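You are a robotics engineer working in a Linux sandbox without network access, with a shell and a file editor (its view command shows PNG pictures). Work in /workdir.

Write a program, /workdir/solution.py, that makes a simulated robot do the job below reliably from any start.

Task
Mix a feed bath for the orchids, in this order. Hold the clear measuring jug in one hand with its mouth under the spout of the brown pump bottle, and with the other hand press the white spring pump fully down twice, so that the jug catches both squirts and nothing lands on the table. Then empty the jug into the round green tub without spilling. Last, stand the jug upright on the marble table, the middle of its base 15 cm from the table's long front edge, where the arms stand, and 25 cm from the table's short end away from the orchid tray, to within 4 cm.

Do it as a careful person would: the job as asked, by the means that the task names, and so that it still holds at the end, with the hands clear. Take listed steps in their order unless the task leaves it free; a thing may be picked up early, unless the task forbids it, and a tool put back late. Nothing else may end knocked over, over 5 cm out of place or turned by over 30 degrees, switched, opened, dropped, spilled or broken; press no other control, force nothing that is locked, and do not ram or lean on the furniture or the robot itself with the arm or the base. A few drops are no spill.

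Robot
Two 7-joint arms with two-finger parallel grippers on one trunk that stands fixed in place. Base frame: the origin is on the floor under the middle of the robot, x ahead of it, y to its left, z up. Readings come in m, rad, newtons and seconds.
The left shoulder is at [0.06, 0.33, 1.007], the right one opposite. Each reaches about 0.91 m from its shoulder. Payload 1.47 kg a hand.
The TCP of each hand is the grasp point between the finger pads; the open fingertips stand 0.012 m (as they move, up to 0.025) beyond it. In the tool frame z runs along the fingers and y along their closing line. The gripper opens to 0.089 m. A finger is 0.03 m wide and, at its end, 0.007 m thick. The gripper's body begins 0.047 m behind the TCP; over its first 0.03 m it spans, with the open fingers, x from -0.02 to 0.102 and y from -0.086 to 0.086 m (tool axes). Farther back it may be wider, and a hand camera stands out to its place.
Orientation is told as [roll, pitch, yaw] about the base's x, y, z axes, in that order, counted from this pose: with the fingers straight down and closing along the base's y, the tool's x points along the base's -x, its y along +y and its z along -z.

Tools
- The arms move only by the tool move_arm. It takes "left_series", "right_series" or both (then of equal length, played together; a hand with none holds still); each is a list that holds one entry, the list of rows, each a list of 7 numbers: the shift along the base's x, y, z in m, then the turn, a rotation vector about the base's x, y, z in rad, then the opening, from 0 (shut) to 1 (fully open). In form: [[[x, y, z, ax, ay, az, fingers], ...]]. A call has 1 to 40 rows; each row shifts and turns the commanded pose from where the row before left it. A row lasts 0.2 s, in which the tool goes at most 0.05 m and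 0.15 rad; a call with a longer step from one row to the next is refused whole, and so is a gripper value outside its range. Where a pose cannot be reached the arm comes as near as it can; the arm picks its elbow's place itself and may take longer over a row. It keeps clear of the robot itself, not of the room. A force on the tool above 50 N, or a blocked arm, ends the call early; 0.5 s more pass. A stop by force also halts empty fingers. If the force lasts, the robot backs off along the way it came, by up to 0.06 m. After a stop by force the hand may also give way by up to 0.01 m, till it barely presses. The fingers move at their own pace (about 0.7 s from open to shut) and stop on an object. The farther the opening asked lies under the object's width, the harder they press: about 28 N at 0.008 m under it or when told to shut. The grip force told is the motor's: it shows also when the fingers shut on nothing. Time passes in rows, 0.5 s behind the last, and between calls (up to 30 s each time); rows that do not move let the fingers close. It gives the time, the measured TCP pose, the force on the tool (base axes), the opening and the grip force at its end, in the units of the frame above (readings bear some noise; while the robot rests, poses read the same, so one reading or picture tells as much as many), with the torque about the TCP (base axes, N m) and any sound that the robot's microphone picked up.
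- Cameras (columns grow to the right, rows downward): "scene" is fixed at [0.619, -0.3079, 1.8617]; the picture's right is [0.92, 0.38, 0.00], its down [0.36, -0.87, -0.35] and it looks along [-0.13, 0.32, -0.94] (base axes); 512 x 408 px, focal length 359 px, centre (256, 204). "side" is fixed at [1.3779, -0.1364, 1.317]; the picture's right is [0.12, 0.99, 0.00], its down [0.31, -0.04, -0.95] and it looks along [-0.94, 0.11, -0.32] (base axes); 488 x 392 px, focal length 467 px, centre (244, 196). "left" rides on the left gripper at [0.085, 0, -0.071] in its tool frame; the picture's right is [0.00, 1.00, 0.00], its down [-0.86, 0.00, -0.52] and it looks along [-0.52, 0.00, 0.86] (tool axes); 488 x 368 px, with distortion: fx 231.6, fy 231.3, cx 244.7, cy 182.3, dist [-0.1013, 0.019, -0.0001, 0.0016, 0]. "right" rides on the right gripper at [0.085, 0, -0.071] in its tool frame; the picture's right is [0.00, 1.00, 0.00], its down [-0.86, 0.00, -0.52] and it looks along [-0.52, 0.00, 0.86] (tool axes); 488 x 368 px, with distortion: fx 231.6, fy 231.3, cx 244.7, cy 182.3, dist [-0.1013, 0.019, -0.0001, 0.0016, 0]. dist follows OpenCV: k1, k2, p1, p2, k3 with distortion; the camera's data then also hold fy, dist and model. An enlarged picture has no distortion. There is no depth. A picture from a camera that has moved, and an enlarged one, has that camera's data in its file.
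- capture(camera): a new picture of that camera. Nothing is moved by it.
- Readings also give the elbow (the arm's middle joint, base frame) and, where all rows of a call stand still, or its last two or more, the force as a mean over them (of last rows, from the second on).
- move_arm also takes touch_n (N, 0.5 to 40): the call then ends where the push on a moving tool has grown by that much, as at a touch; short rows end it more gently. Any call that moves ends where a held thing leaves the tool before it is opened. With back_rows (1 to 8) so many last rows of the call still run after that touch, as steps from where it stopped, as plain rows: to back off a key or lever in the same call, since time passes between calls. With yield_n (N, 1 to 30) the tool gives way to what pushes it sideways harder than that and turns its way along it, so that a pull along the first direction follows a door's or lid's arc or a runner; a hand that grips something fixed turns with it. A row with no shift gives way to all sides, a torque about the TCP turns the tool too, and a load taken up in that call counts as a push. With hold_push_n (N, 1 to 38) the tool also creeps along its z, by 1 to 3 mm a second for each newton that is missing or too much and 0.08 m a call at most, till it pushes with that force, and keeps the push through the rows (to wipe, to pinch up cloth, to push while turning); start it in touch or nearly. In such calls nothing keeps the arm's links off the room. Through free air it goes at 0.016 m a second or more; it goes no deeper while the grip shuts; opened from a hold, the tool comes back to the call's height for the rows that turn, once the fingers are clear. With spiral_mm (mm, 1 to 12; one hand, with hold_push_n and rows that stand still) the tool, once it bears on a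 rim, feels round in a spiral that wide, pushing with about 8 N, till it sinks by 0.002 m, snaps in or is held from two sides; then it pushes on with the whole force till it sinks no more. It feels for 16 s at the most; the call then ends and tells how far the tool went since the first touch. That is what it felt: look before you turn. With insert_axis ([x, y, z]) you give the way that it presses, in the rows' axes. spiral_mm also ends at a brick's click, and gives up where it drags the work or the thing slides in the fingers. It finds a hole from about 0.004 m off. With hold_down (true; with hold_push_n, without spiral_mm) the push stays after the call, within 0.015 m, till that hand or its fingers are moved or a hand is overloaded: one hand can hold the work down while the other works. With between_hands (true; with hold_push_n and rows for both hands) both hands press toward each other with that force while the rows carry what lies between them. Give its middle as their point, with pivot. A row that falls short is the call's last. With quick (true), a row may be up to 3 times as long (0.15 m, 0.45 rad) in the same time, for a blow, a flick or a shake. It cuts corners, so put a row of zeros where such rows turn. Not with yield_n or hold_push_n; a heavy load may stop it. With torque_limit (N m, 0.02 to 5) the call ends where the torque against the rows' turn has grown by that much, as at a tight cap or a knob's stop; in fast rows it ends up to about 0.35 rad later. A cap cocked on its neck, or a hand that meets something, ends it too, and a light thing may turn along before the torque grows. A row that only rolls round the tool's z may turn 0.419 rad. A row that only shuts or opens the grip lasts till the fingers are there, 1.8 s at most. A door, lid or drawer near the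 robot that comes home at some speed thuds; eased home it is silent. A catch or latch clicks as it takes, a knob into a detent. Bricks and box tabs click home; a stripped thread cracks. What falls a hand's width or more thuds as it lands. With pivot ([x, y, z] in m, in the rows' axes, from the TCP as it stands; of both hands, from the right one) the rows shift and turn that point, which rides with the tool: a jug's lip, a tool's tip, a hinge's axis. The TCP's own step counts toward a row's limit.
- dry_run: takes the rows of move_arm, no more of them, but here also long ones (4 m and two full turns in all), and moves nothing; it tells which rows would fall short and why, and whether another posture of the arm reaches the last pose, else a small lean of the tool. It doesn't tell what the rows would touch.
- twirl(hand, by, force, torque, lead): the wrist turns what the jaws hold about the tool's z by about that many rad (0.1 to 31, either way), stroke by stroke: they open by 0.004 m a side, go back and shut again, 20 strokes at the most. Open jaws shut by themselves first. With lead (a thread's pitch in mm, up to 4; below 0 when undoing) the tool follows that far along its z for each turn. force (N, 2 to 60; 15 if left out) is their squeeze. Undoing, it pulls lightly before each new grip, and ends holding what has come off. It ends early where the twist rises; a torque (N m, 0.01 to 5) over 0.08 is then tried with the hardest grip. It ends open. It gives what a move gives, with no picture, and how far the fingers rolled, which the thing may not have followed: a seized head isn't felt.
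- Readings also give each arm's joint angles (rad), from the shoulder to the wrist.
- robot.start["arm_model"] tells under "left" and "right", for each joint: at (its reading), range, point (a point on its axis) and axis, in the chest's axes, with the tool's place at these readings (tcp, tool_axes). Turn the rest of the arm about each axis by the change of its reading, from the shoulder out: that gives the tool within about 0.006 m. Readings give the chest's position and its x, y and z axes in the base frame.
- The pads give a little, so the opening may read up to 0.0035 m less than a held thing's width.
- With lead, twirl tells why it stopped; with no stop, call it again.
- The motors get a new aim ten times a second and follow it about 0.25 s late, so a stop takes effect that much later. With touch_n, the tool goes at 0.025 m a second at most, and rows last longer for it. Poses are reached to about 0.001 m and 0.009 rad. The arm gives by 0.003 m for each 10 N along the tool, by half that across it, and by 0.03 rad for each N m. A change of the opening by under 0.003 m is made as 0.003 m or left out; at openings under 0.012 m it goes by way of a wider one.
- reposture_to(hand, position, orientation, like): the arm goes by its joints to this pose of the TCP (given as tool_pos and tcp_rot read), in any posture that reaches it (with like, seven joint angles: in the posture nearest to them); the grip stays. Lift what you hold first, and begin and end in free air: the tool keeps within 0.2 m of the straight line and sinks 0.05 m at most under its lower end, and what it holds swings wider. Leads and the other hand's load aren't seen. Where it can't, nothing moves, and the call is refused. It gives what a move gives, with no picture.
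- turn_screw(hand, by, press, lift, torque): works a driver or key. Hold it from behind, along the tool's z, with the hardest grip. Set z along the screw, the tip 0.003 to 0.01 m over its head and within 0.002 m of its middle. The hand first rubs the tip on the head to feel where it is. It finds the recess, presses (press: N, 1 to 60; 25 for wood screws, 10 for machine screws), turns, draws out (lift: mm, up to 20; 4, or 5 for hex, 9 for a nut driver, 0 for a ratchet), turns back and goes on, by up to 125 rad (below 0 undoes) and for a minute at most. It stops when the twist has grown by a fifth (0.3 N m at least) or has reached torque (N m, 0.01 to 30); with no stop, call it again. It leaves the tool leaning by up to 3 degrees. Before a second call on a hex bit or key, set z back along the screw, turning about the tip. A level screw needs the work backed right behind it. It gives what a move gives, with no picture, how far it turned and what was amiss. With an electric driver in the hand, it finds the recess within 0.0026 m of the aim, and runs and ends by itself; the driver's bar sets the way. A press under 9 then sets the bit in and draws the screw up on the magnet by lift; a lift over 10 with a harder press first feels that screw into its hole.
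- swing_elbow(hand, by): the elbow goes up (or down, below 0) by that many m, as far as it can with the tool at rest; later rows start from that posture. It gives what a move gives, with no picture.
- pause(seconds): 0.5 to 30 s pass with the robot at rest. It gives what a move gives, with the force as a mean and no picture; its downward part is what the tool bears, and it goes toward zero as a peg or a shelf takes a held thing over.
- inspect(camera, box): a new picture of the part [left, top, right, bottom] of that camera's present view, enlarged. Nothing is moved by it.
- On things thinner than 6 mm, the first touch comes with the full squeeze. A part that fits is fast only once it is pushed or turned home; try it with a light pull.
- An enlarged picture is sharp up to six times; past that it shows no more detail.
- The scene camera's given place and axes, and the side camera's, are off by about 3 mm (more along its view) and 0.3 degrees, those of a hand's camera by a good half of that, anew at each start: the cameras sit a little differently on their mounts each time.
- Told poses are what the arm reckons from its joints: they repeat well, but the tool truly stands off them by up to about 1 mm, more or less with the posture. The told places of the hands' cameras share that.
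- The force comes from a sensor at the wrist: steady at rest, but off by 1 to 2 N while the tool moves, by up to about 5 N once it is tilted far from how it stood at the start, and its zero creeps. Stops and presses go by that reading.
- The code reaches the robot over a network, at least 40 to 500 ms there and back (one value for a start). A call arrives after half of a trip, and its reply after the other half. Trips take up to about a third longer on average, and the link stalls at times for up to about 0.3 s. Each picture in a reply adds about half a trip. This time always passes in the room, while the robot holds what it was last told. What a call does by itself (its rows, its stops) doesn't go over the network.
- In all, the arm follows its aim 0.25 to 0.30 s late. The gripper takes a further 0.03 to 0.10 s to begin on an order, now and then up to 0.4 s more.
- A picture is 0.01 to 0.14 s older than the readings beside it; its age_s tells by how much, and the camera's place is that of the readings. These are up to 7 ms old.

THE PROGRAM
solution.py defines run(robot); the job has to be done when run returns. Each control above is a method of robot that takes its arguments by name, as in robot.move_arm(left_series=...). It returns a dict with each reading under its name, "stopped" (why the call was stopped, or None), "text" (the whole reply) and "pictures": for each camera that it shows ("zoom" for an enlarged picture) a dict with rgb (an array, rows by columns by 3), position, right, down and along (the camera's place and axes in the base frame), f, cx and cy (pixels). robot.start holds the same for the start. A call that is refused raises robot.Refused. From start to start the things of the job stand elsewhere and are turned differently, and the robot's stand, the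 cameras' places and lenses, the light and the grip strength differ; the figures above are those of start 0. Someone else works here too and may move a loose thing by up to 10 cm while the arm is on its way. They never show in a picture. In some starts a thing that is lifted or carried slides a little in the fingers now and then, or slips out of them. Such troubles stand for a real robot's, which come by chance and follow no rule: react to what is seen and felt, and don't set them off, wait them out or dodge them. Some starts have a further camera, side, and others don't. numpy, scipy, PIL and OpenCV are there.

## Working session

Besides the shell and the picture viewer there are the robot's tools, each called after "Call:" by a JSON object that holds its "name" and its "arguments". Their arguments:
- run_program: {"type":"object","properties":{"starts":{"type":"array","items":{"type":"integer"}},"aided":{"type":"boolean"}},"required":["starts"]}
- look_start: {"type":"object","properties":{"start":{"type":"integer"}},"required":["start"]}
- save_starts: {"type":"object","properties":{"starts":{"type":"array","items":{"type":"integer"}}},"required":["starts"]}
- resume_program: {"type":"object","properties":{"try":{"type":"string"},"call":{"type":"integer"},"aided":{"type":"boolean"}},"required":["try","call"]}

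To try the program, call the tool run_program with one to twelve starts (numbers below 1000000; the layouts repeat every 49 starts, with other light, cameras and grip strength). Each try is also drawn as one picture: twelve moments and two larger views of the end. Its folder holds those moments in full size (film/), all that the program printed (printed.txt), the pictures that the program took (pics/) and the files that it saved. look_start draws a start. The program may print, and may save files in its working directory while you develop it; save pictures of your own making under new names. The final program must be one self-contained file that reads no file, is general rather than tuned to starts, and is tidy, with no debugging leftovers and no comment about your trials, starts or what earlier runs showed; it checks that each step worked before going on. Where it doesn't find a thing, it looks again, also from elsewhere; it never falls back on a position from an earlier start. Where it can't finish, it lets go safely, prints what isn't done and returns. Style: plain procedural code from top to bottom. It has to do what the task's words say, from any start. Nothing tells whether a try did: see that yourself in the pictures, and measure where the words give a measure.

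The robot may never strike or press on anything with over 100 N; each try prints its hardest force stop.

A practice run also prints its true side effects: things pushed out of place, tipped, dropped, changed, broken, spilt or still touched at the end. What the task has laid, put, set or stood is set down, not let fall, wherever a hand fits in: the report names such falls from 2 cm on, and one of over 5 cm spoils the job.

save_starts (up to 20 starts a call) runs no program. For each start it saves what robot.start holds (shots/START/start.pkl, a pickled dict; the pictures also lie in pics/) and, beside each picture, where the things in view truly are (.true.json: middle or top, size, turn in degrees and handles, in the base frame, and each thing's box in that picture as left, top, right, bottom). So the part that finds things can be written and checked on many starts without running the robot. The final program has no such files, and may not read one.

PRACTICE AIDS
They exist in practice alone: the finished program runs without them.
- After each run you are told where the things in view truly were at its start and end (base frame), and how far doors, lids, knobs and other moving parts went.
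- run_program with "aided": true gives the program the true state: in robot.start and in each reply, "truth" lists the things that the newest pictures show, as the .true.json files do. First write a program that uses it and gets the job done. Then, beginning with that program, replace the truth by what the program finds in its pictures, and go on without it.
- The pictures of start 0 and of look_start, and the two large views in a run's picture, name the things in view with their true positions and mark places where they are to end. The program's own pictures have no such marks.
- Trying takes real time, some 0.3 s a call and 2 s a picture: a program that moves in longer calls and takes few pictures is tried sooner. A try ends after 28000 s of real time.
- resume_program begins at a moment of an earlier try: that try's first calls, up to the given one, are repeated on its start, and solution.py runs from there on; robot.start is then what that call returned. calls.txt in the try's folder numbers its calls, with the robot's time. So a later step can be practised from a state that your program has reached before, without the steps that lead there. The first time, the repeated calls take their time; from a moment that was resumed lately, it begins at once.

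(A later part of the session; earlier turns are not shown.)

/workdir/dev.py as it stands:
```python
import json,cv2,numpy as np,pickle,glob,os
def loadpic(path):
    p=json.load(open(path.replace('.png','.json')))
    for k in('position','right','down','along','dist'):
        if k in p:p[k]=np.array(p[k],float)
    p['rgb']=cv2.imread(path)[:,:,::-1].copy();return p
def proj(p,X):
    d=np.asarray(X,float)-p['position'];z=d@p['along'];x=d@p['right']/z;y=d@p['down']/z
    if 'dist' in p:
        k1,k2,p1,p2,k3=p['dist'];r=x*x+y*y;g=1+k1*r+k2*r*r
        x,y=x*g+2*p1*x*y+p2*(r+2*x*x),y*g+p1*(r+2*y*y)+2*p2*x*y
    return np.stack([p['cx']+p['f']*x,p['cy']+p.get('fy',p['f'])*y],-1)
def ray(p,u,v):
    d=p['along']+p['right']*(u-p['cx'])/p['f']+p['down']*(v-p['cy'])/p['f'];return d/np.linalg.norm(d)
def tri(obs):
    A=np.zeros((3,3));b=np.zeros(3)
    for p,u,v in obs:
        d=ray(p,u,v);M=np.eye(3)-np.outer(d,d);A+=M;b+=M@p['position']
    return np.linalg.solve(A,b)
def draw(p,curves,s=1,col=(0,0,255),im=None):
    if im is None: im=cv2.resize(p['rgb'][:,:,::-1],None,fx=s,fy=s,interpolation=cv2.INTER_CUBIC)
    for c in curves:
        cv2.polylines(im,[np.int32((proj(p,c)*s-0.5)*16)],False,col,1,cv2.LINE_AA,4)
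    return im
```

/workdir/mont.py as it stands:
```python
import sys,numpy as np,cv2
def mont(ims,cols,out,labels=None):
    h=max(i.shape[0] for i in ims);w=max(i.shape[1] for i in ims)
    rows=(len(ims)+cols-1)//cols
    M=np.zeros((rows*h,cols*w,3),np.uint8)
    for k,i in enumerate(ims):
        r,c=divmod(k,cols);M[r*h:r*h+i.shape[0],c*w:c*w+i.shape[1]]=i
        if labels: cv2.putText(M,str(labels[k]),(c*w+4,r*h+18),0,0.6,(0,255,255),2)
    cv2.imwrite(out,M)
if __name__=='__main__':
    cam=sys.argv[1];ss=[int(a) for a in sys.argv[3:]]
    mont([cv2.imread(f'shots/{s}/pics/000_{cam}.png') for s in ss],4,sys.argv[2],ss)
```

```bash
cd /workdir && cat src/50_motion.py src/60_task.py && cat devlog.py
```

```text
# ---------------------------------------------------------------- moving the arms

FULL_OPENING = 0.089
LOOKOUT = {"left": frame((0.40, 0.24, 1.21), pointing(-0.1, rad(52))),
           "right": frame((0.40, -0.27, 1.21), pointing(0.05, rad(52)))}
ASIDE = {"left": frame((0.38, 0.47, 1.24), pointing(-0.4, rad(48))),
         "right": frame((0.38, -0.50, 1.24), pointing(0.4, rad(48)))}


def order(job, control, **arguments):
    try:
        reply = getattr(job.robot, control)(**arguments)
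    except job.robot.Refused as refusal:
        raise Setback(f"{control} was refused: {refusal}") from refusal
    if "left_tool_pos" in reply:
        job.reading = reply
    return reply


def tool_frame(job, hand):
    turned = Rotation.from_euler("xyz", job.reading[hand + "_tcp_rot"]).as_matrix()
    return frame(job.reading[hand + "_tool_pos"], turned @ FINGERS_DOWN)


def upward_force(job, hand, seconds=0.5):
    order(job, "pause", seconds=seconds)
    return job.reading[hand + "_mean force"][2]


def look(job, *cameras):
    order(job, "pause", seconds=0.5)
    return [dict(order(job, "capture", camera=camera)["pictures"][camera])
            for camera in cameras if camera in job.robot.start["pictures"]]


def rows_between(frames):
    turns = Rotation.from_matrix(frames[:, :3, :3])
    return np.hstack([np.diff(frames[:, :3, 3], axis=0), (turns[1:] * turns[:-1].inv()).as_rotvec()])


def rows_along(frames, step, turn_step):
    """Short rows through tool frames, which start and end gently."""
    legs = rows_between(frames)
    efforts = np.maximum(norm(legs[:, :3], axis=1) / step, norm(legs[:, 3:], axis=1) / turn_step)
    efforts = np.r_[0, np.cumsum(efforts + 1e-6)]
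    share = np.linspace(0, 1, int(1.5 * efforts[-1]) + 2)
    stations = efforts[-1] * np.minimum(share ** 2 * (3 - 2 * share), 1)
    places = np.column_stack([np.interp(stations, efforts, column) for column in frames[:, :3, 3].T])
    turns = Slerp(efforts, Rotation.from_matrix(frames[:, :3, :3]))(stations).as_matrix()
    return rows_between(np.array([frame(place, axes) for place, axes in zip(places, turns)]))


def play(job, hand, rows, **guard):
    """Plays rows of shifts and turns. Tells why they were stopped, if they were."""
    rows = np.insert(np.array(rows, float), 6, job.opening[hand] / FULL_OPENING, axis=1)
    for part in np.array_split(rows, (len(rows) + 39) // 40):
        stopped = order(job, "move_arm", **{hand + "_series": [part.tolist()]}, **guard)["stopped"]
        if stopped:
            return stopped
    return None


def move(job, hand, frames, step=0.035, turn_step=0.1, **guard):
    """Takes the tool through frames in the free air and checks that it got to the last one."""
    stopped = play(job, hand, rows_along(np.array([tool_frame(job, hand), *frames]), step, turn_step), **guard)
    distance, angle = apart(tool_frame(job, hand), frames[-1])
    if stopped or distance > 0.008 or angle > 0.07:
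        raise Setback(f"the {hand} hand did not get through: {stopped or 'it fell short'}")


def within_reach(job, hand, frames):
    rows = rows_between(np.array([tool_frame(job, hand), *frames]))
    rows = np.insert(rows, 6, job.opening[hand] / FULL_OPENING, axis=1)
    return hand + " hand would fall short" not in order(job, "dry_run", **{hand + "_series": [rows.tolist()]})


def set_fingers(job, hand, opening):
    job.opening[hand] = opening
    play(job, hand, np.zeros((2, 6)))


def swing(job, hand, target):
    """Takes an empty hand that is up in the free air to a frame up there, with the elbow up and the wrist unwound."""
    distance, angle = apart(tool_frame(job, hand), target)
    if distance > 0.005 or angle > 0.03:
        orientation = Rotation.from_matrix(target[:3, :3] @ FINGERS_DOWN.T).as_euler("xyz")
        order(job, "reposture_to", hand=hand, position=target[:3, 3].tolist(), orientation=orientation.tolist(),
              like=posture(hand, target).tolist())
        if apart(tool_frame(job, hand), target)[0] > 0.02:
            raise Setback(f"the {hand} arm did not get to its place in the free air")


def withdraw(job, hand):
    """Draws an empty hand back along its fingers and up into the free air."""
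    tool = tool_frame(job, hand)
    if tool[2, 3] < HOVER_Z - 0.02:
        ready = backed(tool, STAND_OFF)
        move(job, hand, [ready], step=0.02)
        move(job, hand, [hover_over(hand, ready)])


# ---------------------------------------------------------------- keeping track of the things

SHAPE = {"jug": JUG, "tub": TUB, "bottle": PUMP_BOTTLE}
LEAST_MATCH = {"table": 0.25, "jug": 0.33, "tub": 0.45, "bottle": 0.38}


def survey(job):
    """Finds the table and the three things, from further places and with further cameras if need be."""
    missing = list(LEAST_MATCH)
    for lookouts, fixed_cameras in ((LOOKOUT, ()), (ASIDE, ("scene",)), (LOOKOUT, ("scene", "side"))):
        for hand in sorted(SHOULDER, key=lambda hand: -JOINT_SENSE[hand] * tool_frame(job, hand)[1, 3]):
            set_fingers(job, hand, FULL_OPENING)
            swing(job, hand, lookouts[hand])
        views = look(job, "left", "right", *fixed_cameras)
        for thing in list(missing):
            if thing == "table":
                pose, match = find_table(views)
            elif "table" in missing:
                break
            else:
                pose, match = find_standing(thing, views, *placed(job.table, [(0, 0.04, 0), (0.4, 1.2, 0)]))
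            if match >= LEAST_MATCH[thing]:
                setattr(job, thing, pose)
                missing.remove(thing)
        if not missing:
            return
    raise Setback(f"the {missing[0]} is not to be seen")


def has_moved(job, thing, views):
    """Finds a standing thing anew near its last place and tells whether someone has moved it."""
    before = getattr(job, thing)
    spread = (0.005, 0.005, 0, 0, 0, 0 if thing == "tub" else 0.04)
    pose, match = refined(SHAPE[thing], views, before, spread, blurs=(5.0, 2.5, 1.2, 0.6))
    if match < LEAST_MATCH[thing]:
        pose, match = find_standing(thing, views, before[:2, 3] - 0.12, before[:2, 3] + 0.12)
    if match < LEAST_MATCH[thing]:
        raise Setback(f"the {thing} is no longer to be seen where it was")
    setattr(job, thing, pose)
    distance, angle = apart(before, pose)
    return distance > 0.012 or angle > 0.2


def held_jug(job):
    return tool_frame(job, job.holder) @ inverse(job.grip)


def check_hold(job, views):
    """Sees how the jug sits in the fingers now, and gives the hold up if it has slid far or is gone."""
    jug, match = refined(JUG, views, held_jug(job), (0.001, 0.003, 0.004, 0.04, 0.02, 0.02), job.grip[:3, 3],
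                         blurs=(5.0, 2.5, 1.2, 0.6))
    if match < LEAST_MATCH["jug"]:
        raise Setback("the jug is not to be seen in the hand")
    job.grip = inverse(jug) @ tool_frame(job, job.holder)
    distance, angle = apart(job.grip, job.planned_grip)
    if distance > 0.015 or angle > rad(12):
        raise Setback("the jug has slid in the fingers")


# ---------------------------------------------------------------- handling the jug

HANDLE_OPENING, RIM_OPENING = 0.027, 0.036


def take(job, hand, grip, opening):
    """Takes the standing jug with a grip and lifts it a little."""
    other = "left" if hand == "right" else "right"
    swing(job, other, ASIDE[other])
    swing(job, hand, hover_over(hand, backed(job.jug @ grip, STAND_OFF)))
    for distance, width in ((STAND_OFF, FULL_OPENING), (0.045, opening), (None, opening)):
        if has_moved(job, "jug", look(job, hand)):
            raise Setback("the jug has been moved")
        if distance:
            job.opening[hand] = opening
            move(job, hand, [backed(job.jug @ grip, distance)], step=0.025)
    free = upward_force(job, hand)
    move(job, hand, [backed(job.jug @ grip, 0.014)], step=0.006, touch_n=6)
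    set_fingers(job, hand, opening - 0.008)
    move(job, hand, [job.jug @ grip], step=0.005, touch_n=6)
    set_fingers(job, hand, 0)
    job.holder, job.grip, job.planned_grip, job.release = hand, grip, grip, opening - 0.006
    move(job, hand, [shifted(job.jug @ grip, CARRY_LIFT * UP)], step=0.006)
    if free - upward_force(job, hand) < 0.8:
        raise Setback("the hand does not bear the jug")
    check_hold(job, look(job, hand))


def carry(job, spot):
    cost, jugs = plan_route(job, job.holder, job.grip, spot_of(held_jug(job)), spot)
    if not np.isfinite(cost):
        raise Setback("there is no free way for the jug")
    move(job, job.holder, jugs @ job.grip, step=0.02, turn_step=0.08)


def stand_jug(job):
    """Lowers the held jug until the table bears it, lets go and draws the hand away."""
    hand = job.holder
    rows = int((max(spot_of(held_jug(job))[3], 0) + 0.014) / 0.002)
    if not play(job, hand, [(0, 0, -0.002, 0, 0, 0)] * rows, touch_n=4):
        raise Setback("the jug has not come to stand on the table")
    set_fingers(job, hand, job.release)
    job.holder = None
    withdraw(job, hand)


def let_go(job):
    """Stands a held jug on the table and brings both hands up into the free air."""
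    if job.holder:
        carry(job, plan_parking(job, job.holder, job.grip, spot_of(held_jug(job))))
        stand_jug(job)
    for hand in SHOULDER:
        withdraw(job, hand)


def turn_jug(job):
    hand, grip, spot = plan_turn(job)
    take(job, hand, grip, RIM_OPENING)
    carry(job, spot)
    check_hold(job, look(job, hand))
    carry(job, spot)
    stand_jug(job)


# ---------------------------------------------------------------- the steps of the job

FINGERTIP_EDGE = np.array([-0.014, 0.0, 0.024])


def pressing(job):
    """The tool's frame with the shut fingertips on the middle of the pump's head."""
    head = placed(job.bottle, PUMP_TOP * UP)
    axes = pointing(bearing(head - SHOULDER["right"]) + rad(5), rad(62))
    return frame(head - axes @ FINGERTIP_EDGE, axes)


def hold_under_spout(job):
    """Brings the jug's mouth under the nozzle, and sees from both hands that it is there."""
    press = pressing(job)
    above = hover_over("right", shifted(press, 0.14 * UP - 0.1 * unit(press[:3, 2] * (1, 1, 0))))
    set_fingers(job, "right", FULL_OPENING)
    swing(job, "right", above)
    for _ in range(5):
        views = look(job, "left", "right")
        has_moved(job, "bottle", views)
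        check_hold(job, views)
        spot, jug, nozzle = plan_catch(job, job.grip), held_jug(job), placed(job.bottle, NOZZLE)
        astray = max(norm((point - nozzle)[:2]) for point in placed(jug, [(0, 0, JUG_HEIGHT), (0, 0, 0.06)]))
        if astray < norm(spot[:2] - nozzle[:2]) + 0.005 and 0.006 < spot_of(jug)[3] < 0.025:
            return
        carry(job, spot)
    raise Setback("the jug's mouth does not stay under the spout")


def press_pump(job):
    """Presses the pump down until it gives no more, and lets it rise again."""
    press = pressing(job)
    set_fingers(job, "right", 0)
    move(job, "right", [shifted(press, 0.05 * UP)])
    move(job, "right", [shifted(press, 0.012 * UP)], step=0.012)
    free = upward_force(job, "right")
    touched = play(job, "right", [(0, 0, -0.0015, 0, 0, 0)] * 15, touch_n=3)
    top = height = tool_frame(job, "right")[2, 3]
    if not touched or abs(top - press[2, 3]) > 0.008:
        raise Setback("the fingers have not met the pump's head")
    down = np.r_[-UP - 0.1 * unit(press[:3, 2] * (1, 1, 0)), 0, 0, 0]
    sunk = 0.0
    for depth in (2 * PUMP_STROKE + 0.002, 0.004, 0.004, 0.004, 0.004, 0.004):
        play(job, "right", [down * depth / 8] * 8)
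        sunk += depth
        force = upward_force(job, "right") - free
        gave, height = height - tool_frame(job, "right")[2, 3], tool_frame(job, "right")[2, 3]
        if gave < 0.001 or force > 35 or top - height > PUMP_STROKE + 0.006:
            break
    fully_down = force > 10 and PUMP_STROKE - 0.005 < top - height < PUMP_STROKE + 0.006
    job.strokes += fully_down
    play(job, "right", [-down * (sunk + 0.02) / 8] * 8)
    move(job, "right", [shifted(press, 0.05 * UP), hover_over("right", backed(press, STAND_OFF))], step=0.02)
    order(job, "pause", seconds=2)
    if not fully_down:
        raise Setback("the pump has not gone fully down")


def tub_has_moved(job):
    views = look(job, "left", "right", "scene")
    check_hold(job, views[:1])
    return has_moved(job, "tub", views)


def tilt(job, yaw, first, last, turn_step):
    move(job, "left", pouring(job, yaw, np.linspace(first, last, 22)) @ job.grip, step=0.02, turn_step=turn_step)


def reachable_pour(job):
    for spot in plan_pours(job, job.grip)[:10]:
        cost, jugs = plan_route(job, "left", job.grip, spot_of(held_jug(job)), spot)
        jugs = np.vstack([jugs[2::3], pouring(job, spot[2], np.linspace(0, POUR[-1, 0], 22))])
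        if np.isfinite(cost) and within_reach(job, "left", jugs @ job.grip):
            return spot
    raise Setback("the arm cannot tilt the jug over the tub")


def empty_jug(job):
    """Tilts the jug slowly over the tub, which the right hand watches, and waits for the last drops."""
    post = np.array([0.36, -0.3, 1.27])
    set_fingers(job, "right", FULL_OPENING)
    swing(job, "right", frame(post, pointing(bearing(job.tub[:3, 3] - post) - rad(15), rad(25))))
    tub_has_moved(job)
    for _ in range(4):
        spot = reachable_pour(job)
        carry(job, spot)
        if tub_has_moved(job):
            continue
        full = upward_force(job, "left")
        tilt(job, spot[2], 0, 40, 0.06)
        if tub_has_moved(job):
            continue
        tilt(job, spot[2], 40, POUR[-1, 0], 0.025)
        order(job, "pause", seconds=3)
        job.emptied = held_jug(job)[2, 2] < np.cos(rad(100)) and job.reading["left_width"] > 0.005
        tilt(job, spot[2], POUR[-1, 0], 0, 0.07)
        if job.emptied:
            return
    raise Setback("the jug has not been emptied")


def stands_at_goal(job):
    return job.emptied and norm((job.jug[:3, 3] - placed(job.table, GOAL))[:2]) < 0.02


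def run(robot):
    job = SimpleNamespace(robot=robot, reading=robot.start, opening=dict.fromkeys(SHOULDER, FULL_OPENING),
                          holder=None, strokes=0, emptied=False)
    just_turned = False
    for _ in range(14):
        try:
            let_go(job)
            survey(job)
            if stands_at_goal(job):
                print("Done: both squirts are caught, the jug is emptied into the tub and stands at its place.")
                return
            if handle_cost(job) > (5 if just_turned else 0.7):
                turn_jug(job)
                just_turned = True
                continue
            just_turned = False
            take(job, "left", HANDLE_GRIP, HANDLE_OPENING)
            while job.strokes < 2:
                hold_under_spout(job)
                press_pump(job)
            if not job.emptied:
                empty_jug(job)
            swing(job, "right", ASIDE["right"])
            for _ in range(2):
                check_hold(job, look(job, "left"))
                carry(job, plan_goal(job, job.grip))
            stand_jug(job)
        except Setback as setback:
            print(f"Setback: {setback}.")
    try:
        let_go(job)
    except Setback as setback:
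        print(f"Setback: {setback}.")
    steps = ["the pump is not pressed twice into the jug"] * (job.strokes < 2) + ["the jug is not emptied"] * (not job.emptied)
    print("Not done: " + "; ".join(steps + ["the jug is not seen to stand at its place"]) + ".")


# ================= development logging (not part of the final file)
import json as _json, time as _time
np.set_printoptions(precision=3, suppress=True, linewidth=200)
_D = SimpleNamespace(truth={}, n=0, job=None, out=open("log.txt", "w"), brief=[])
def _log(*a):
    t = _D.job.reading.get("time", 0) if _D.job else 0
    print(f"[{_D.n} t={t}]", *a, file=_D.out, flush=True)
_order = order
def order(job, control, **k):
    _D.job = job
    r = _order(job, control, **k); _D.n += 1
    for t in r.get("truth", []): _D.truth[t["name"]] = dict(t, n=_D.n)
    if control in ("move_arm", "reposture_to"):
        h = k.get("hand") or [x for x in k if x.endswith("_series")][0][:-7]
        ex = [l for l in r["text"].split("\n") if not l.startswith(("left_", "right_", "chest", "time", "left joints", "right joints"))]
        _log(" ", control[:4], h[0], np.array(r[h + "_tool_pos"]).round(4).tolist(), "q", np.array(r[h + "_joint angles"]).round(2), "F", r[h + "_ft_force"], "T", r[h + "_torque"], "w", r[h + "_width"], r[h + "_grasp_force"], *[e[:160] for e in ex])
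    if control == "dry_run": _log("  dry", r["text"][:260])
    if control == "pause" and k["seconds"] > 0.5: _log("  pause", r["left_mean force"], r["right_mean force"])
    return r
def _true(thing):
    t = _D.truth.get({"jug": "measuring jug", "tub": "soaking tub", "bottle": "feed pump"}[thing])
    if not t: return None
    if thing == "jug":
        a = rad(t["yaw"]); return np.r_[(np.array(t["centre"]) - 0.015 * heading(a))[:2], a, t["foot_top_z"][0] - 0.78, t["tilt"]]
    return np.r_[t["centre"][:2], 0, 0, 0] if thing == "tub" else np.r_[t["handles"][0][:2], np.pi, 0, t.get("now", 0)]
def _err(thing, pose):
    t = _true(thing); s = spot_of(pose)
    o = f"{thing} ({s[0]:.3f},{s[1]:.3f},{np.degrees(s[2]):.0f},z{s[3]*1e3:.0f},tilt{np.degrees(np.arccos(min(1, pose[2,2]))):.0f})"
    if t is not None: o += f" err({(s[0]-t[0])*1e3:.0f},{(s[1]-t[1])*1e3:.0f},{np.degrees(wrapped(s[2]-t[2])):.0f}) true z{t[3]*1e3:.0f} tilt{t[4]}"
    return o
def _wrap(name, after=None):
    f = globals()[name]
    def g(*a, **k):
        if not after: _log(name, *[x for x in a[1:] if isinstance(x, (str, int, float)) or getattr(x, "ndim", 2) == 1])
        try: r = f(*a, **k)
        except Setback as e:
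            _log("SETBACK in", name, e); raise
        if after: after(r, *a)
        return r
    globals()[name] = g
def _after_refined(r, shape, views, pose, spread, *a):
    _D.last = r[1]; _D.lastpose = r[0]
_wrap("refined", _after_refined)
_wrap("find_standing", lambda r, thing, *a: _log("  find", _err(thing, r[0]), f"m={r[1]:.2f}"))
_wrap("find_table", lambda r, *a: _log("  table", spot_of(r[0]), f"m={r[1]:.2f}"))
_wrap("has_moved", lambda r, job, thing, v: _log("  again", _err(thing, getattr(job, thing)), f"m={_D.last:.2f}", "MOVED" * int(r)))
def _after_hold(r, job, v):
    d = job.planned_grip @ inverse(job.grip)
    _log("  hold", _err("jug", held_jug(job)), f"m={_D.last:.2f} slide", ((job.grip - job.planned_grip)[:3, 3] * 1e3).round(1), np.degrees(Rotation.from_matrix(d[:3, :3]).as_rotvec()).round(1))
_wrap("check_hold", _after_hold)
_wrap("upward_force", lambda r, job, hand, *a: _log("  force", hand, job.reading[hand + "_mean force"]))
_wrap("handle_cost", lambda r, job: _log("handle_cost", r))
_wrap("plan_turn", lambda r, job: _log("plan_turn", r[0], round(np.degrees(bearing(r[1][:3, 3]))), "lean", round(np.degrees(np.arccos(-r[1][2, 2]))), r[2]))
for _n in "survey take carry stand_jug hold_under_spout press_pump empty_jug tilt withdraw".split(): _wrap(_n)
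```

```bash
cd /workdir && cat tv.py t3.py mr.py && ls runs | tail -5 && grep -n "hold\|again" runs/011_start34/log.txt | head -50
```

```text
import glob,json,sys,time,os,pickle
exec(''.join(open(f).read() for f in sorted(glob.glob('src/[1-9]*.py'))))
from dev import loadpic
from mont import mont
np.set_printoptions(precision=3,suppress=True,linewidth=190)
def overlay(view,items,s=2):
    im=cv2.resize(view['rgb'][:,:,::-1],None,fx=s,fy=s,interpolation=cv2.INTER_CUBIC)
    for shape,pose in items:
        pts,_=outline(shape,placed(inverse(pose),view['position']))
        u,v=project(view,placed(pose,pts))
        for a,b in zip(u,v):
            if abs(a)<2000 and abs(b)<2000: cv2.circle(im,(int(((a+.5)*s-.5)*16),int(((b+.5)*s-.5)*16)),14,(0,0,255),-1,cv2.LINE_AA,4)
    return im
def truth_poses(T):
    o={}
    if 'measuring jug' in T:
        t=T['measuring jug'];a=rad(t['yaw']);c=np.array(t['centre'])-0.015*heading(a);o['jug']=standing(c[0],c[1],a)
    if 'soaking tub' in T: o['tub']=standing(*T['soaking tub']['centre'][:2])
    if 'feed pump' in T: o['bottle']=standing(*T['feed pump']['handles'][0][:2],np.pi)
    if 'marble table front strip' in T:
        m=T['marble table front strip']['top'];o['corner']=standing(m[0]-0.135,m[1]-0.65)
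    return o
def shot(s,cams):
    T={}
    for f in glob.glob(f'shots/{s}/pics/*.true.json'):
        for t in json.load(open(f))['things']: T[t['name']]=t
    return [loadpic(f'shots/{s}/pics/000_{c}.png') for c in cams if os.path.exists(f'shots/{s}/pics/000_{c}.png')],truth_poses(T)
def surv(d,cams):
    return [loadpic(sorted(glob.glob(f'{d}/pics/*{c}.png'))[-1]) for c in cams],truth_poses(json.load(open(d+'/truth.json')))
exec(open('tv.py').read())
def layout(s):
    T=shot(s,())[1]
    return SimpleNamespace(jug=T['jug'],tub=T['tub'],bottle=T['bottle'],table=T['corner'],strokes=0,emptied=False)
def fs(s): return f'({s[0]:.3f},{s[1]:.3f},{np.degrees(wrapped(s[2])):.0f})'
def plan_all(job):
    out='';G=HANDLE_GRIP
    hc=handle_cost(job);out+=f'J{fs(spot_of(job.jug))} h={hc:.2f} '
    s=spot_of(job.jug)+(0,0,0,CARRY_LIFT)
    if hc>0.7:
        hand,grip,spot=plan_turn(job);c,w=plan_route(job,hand,grip,s,spot)
        out+=f'TURN {hand[0]} at{np.degrees(bearing(grip[:3,3])):.0f} lean{np.degrees(np.arccos(-grip[2,2])):.0f} a={access_cost(job,hand,job.jug@grip):.2f} ->{fs(spot)} r={c:.1f} z={w[:,2,3].max()-.78:.2f} '
        job.jug=standing(*spot[:3]);out+=f'h={handle_cost(job):.2f} ';s=spot
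    for name,f in(('catch',plan_catch),('pour',lambda j,g:plan_pours(j,g)[0]),('goal',plan_goal)):
        e=f(job,G);c,w=plan_route(job,'left',G,s,e);s=e
        out+=f'{name}{fs(e)} r={c:.1f} '
        if w[:,2,3].max()>0.81: out+='HIGH '
        if name=='catch': out+=f'off={norm(e[:2]-placed(job.bottle,NOZZLE)[:2])*1e3:.0f} gap={room_for(job,*balls_at(standing(*e),JUG_BALLS))*1e3:.0f} '
    return out
if __name__=='__main__':
  for s in range(49):
    t=time.time();job=layout(s)
    try: o=plan_all(job)
    except Setback as e: o='FAIL '+str(e)
    print(s,o,f'{time.time()-t:.1f}s')
import glob,cv2,sys,os
from mont import mont
d=sys.argv[1];pat=sys.argv[2] if len(sys.argv)>2 else ''
f=[x for x in sorted(glob.glob(d+'/pics/*.png')) if not os.path.basename(x).startswith('000') and any(p in os.path.basename(x) for p in pat.split(','))]
if len(sys.argv)>3: f=eval('f['+sys.argv[3]+']')
mont([cv2.imread(x) for x in f],4,'v/z.png',[os.path.basename(x)[:-4] for x in f])
010_start24
010_start34
011_start0
011_start34
012_start34
17:[11 t=21.7]   again jug (0.441,-0.073,-72,z0,tilt0) err(-2,-2,1) true z0 tilt0.0 m=0.78 
19:[14 t=25.9]   again jug (0.441,-0.073,-72,z0,tilt0) err(-1,-2,1) true z0 tilt0.0 m=0.77 
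21:[17 t=28.5]   again jug (0.441,-0.073,-72,z0,tilt0) err(-2,-2,1) true z0 tilt0.0 m=0.76 
29:[26 t=40.5]   hold jug (0.432,-0.071,-73,z17,tilt3) err(-6,1,-0) true z14 tilt1.0 m=0.73 slide [ 1.2  1.5 -1.4] [-2.1  1.5 -1.2]
32:[29 t=47.5]   hold jug (0.460,-0.129,-139,z17,tilt2) err(-0,-3,0) true z14 tilt2.0 m=0.71 slide [1.7 2.4 2.1] [-0.2  0.3 -0.8]
56:[45 t=76.4]   again jug (0.461,-0.125,-140,z0,tilt0) err(1,-1,-1) true z0 tilt0.0 m=0.48 
58:[48 t=82.4]   again jug (0.461,-0.126,-140,z0,tilt0) err(1,-2,-1) true z0 tilt0.0 m=0.74 
60:[51 t=85.0]   again jug (0.461,-0.126,-140,z0,tilt0) err(0,-2,-1) true z0 tilt0.0 m=0.74 
68:[60 t=96.7]   hold jug (0.467,-0.135,-140,z15,tilt3) err(7,-7,-1) true z17 tilt1.0 m=0.74 slide [-0.9 -5.4  4.4] [ 3.3  0.3 -0. ]
69:[60 t=96.7] hold_under_spout
72:[65 t=101.2]   again bottle (0.633,-0.102,-180,z-0,tilt0) err(3,-2,0) true z0 tilt-0.0 m=0.69 
73:[65 t=101.2]   hold jug (0.468,-0.133,-140,z16,tilt3) err(6,-6,-1) true z17 tilt1.0 m=0.66 slide [-0.3 -5.1  4.3] [ 2.4  0.9 -0.1]
76:[69 t=105.2]   again bottle (0.633,-0.101,-179,z0,tilt0) err(3,-1,1) true z0 tilt-0.0 m=0.66 
77:[69 t=105.2]   hold jug (0.517,-0.107,-143,z13,tilt1) err(3,-6,-1) true z14 tilt3.0 m=0.71 slide [-0.4 -5.2  3.5] [ 3.6 -0.2  0.1]
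91:[81 t=129.4] hold_under_spout
94:[86 t=133.3]   again bottle (0.633,-0.101,180,z0,tilt0) err(3,-1,-0) true z0 tilt-0.0 m=0.66 
95:[86 t=133.3]   hold jug (0.518,-0.107,-143,z13,tilt1) err(2,-5,-0) true z14 tilt2.0 m=0.70 slide [ 0.  -5.1  3.6] [ 3.3 -0.1  0.2]
112:[104 t=162.4]   hold jug (0.518,-0.108,-144,z13,tilt1) err(2,-6,-1) true z13 tilt2.0 m=0.73 slide [-1.  -4.9  3.8] [ 3.1  0.1 -0.4]
113:[104 t=162.4]   again tub (0.473,0.248,-0,z0,tilt0) err(7,3,-0) true z0 tilt0.0 m=0.82 
117:[110 t=171.8]   hold jug (0.501,0.065,-82,z19,tilt1) err(4,-1,-1) true z18 tilt3.0 m=0.73 slide [-0.6 -4.5  4.5] [ 2.6  0.3 -1.1]
118:[110 t=171.8]   again tub (0.470,0.248,-0,z0,tilt0) err(4,3,-0) true z0 tilt0.0 m=0.69 
122:[116 t=179.3]   hold jug (0.500,0.051,-81,z113,tilt40) err(13,-51,-2) true z63 tilt40.0 m=0.71 slide [-0.9 -3.8  1.5] [ 2.8  0.2 -1.2]
```

```bash
cd /workdir && ls runs/011_start34 runs/011_start34/pics | head -90; cat runs/011_start34/printed.txt | tail -5; python - <<'E'
import json
print(json.load(open('shots/0/pics/000_scene.true.json'))['things'])
E
```

```text
runs/011_start34:
calls.txt
film
film.png
log.txt
pics
printed.txt
solution.py

runs/011_start34/pics:
000_left.json
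000_left.png
000_right.json
000_right.png
000_scene.json
000_scene.png
000_side.json
000_side.png
007_left.json
007_left.png
008_right.json
008_right.png
014_left.json
014_left.png
018_left.json
018_left.png
021_left.json
021_left.png
033_left.json
033_left.png
037_left.json
037_left.png
051_left.json
051_left.png
052_right.json
052_right.png
057_left.json
057_left.png
061_left.json
061_left.png
064_left.json
064_left.png
076_left.json
076_left.png
080_left.json
080_left.png
081_right.json
081_right.png
085_left.json
085_left.png
086_right.json
086_right.png
106_left.json
106_left.png
107_right.json
107_right.png
126_left.json
126_left.png
127_right.json
127_right.png
129_scene.json
129_scene.png
134_left.json
134_left.png
135_right.json
135_right.png
136_scene.json
136_scene.png
140_left.json
140_left.png
141_right.json
141_right.png
142_scene.json
142_scene.png
155_left.json
155_left.png
156_right.json
156_right.png
161_left.json
161_left.png
167_left.json
167_left.png
168_right.json
168_right.png
173_left.json
173_left.png
180_left.json
180_left.png
181_right.json
181_right.png
  File "solution.py", line 945, in run
    steps = ["the pump is not pressed twice into the jug"] * (job.strokes < 2) + ["the jug is not emptied"] * (not job.emptied)
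            ~~~~~~~~~~~~~~~~~~~~~~~~~~~~~~~~~~~~~~~~~~~~~~~^~~~~~~~~~~~~~~~~~~
TypeError: can't multiply sequence by non-int of type 'numpy.bool'
[{'name': 'measuring jug', 'centre': [0.714, -0.021, 0.852], 'size': [0.173, 0.12, 0.145], 'yaw': 179.0, 'tilt': 0, 'foot_top_z': [0.78, 0.925], 'handles': [[0.634, -0.02, 0.86]], 'box': [296, 226, 361, 275]}, {'name': 'feed pump', 'centre': [0.715, -0.15, 0.974], 'handles': [[0.73, -0.15, 0.985]], 'moves': 'slides', 'axis': [0.0, 0.0, -1.0], 'now': -0.0, 'shut_open': [0.0, 0.013], 'box': [288, 276, 330, 298]}, {'name': 'soaking tub', 'centre': [0.628, 0.274, 0.831], 'size': [0.204, 0.199, 0.103], 'yaw': 90.0, 'tilt': 0, 'foot_top_z': [0.78, 0.883], 'box': [298, 124, 364, 190]}, {'name': 'marble table front strip', 'top': [0.615, 0.04, 0.78], 'size': [1.24, 0.25], 'yaw': -90.0}]
```

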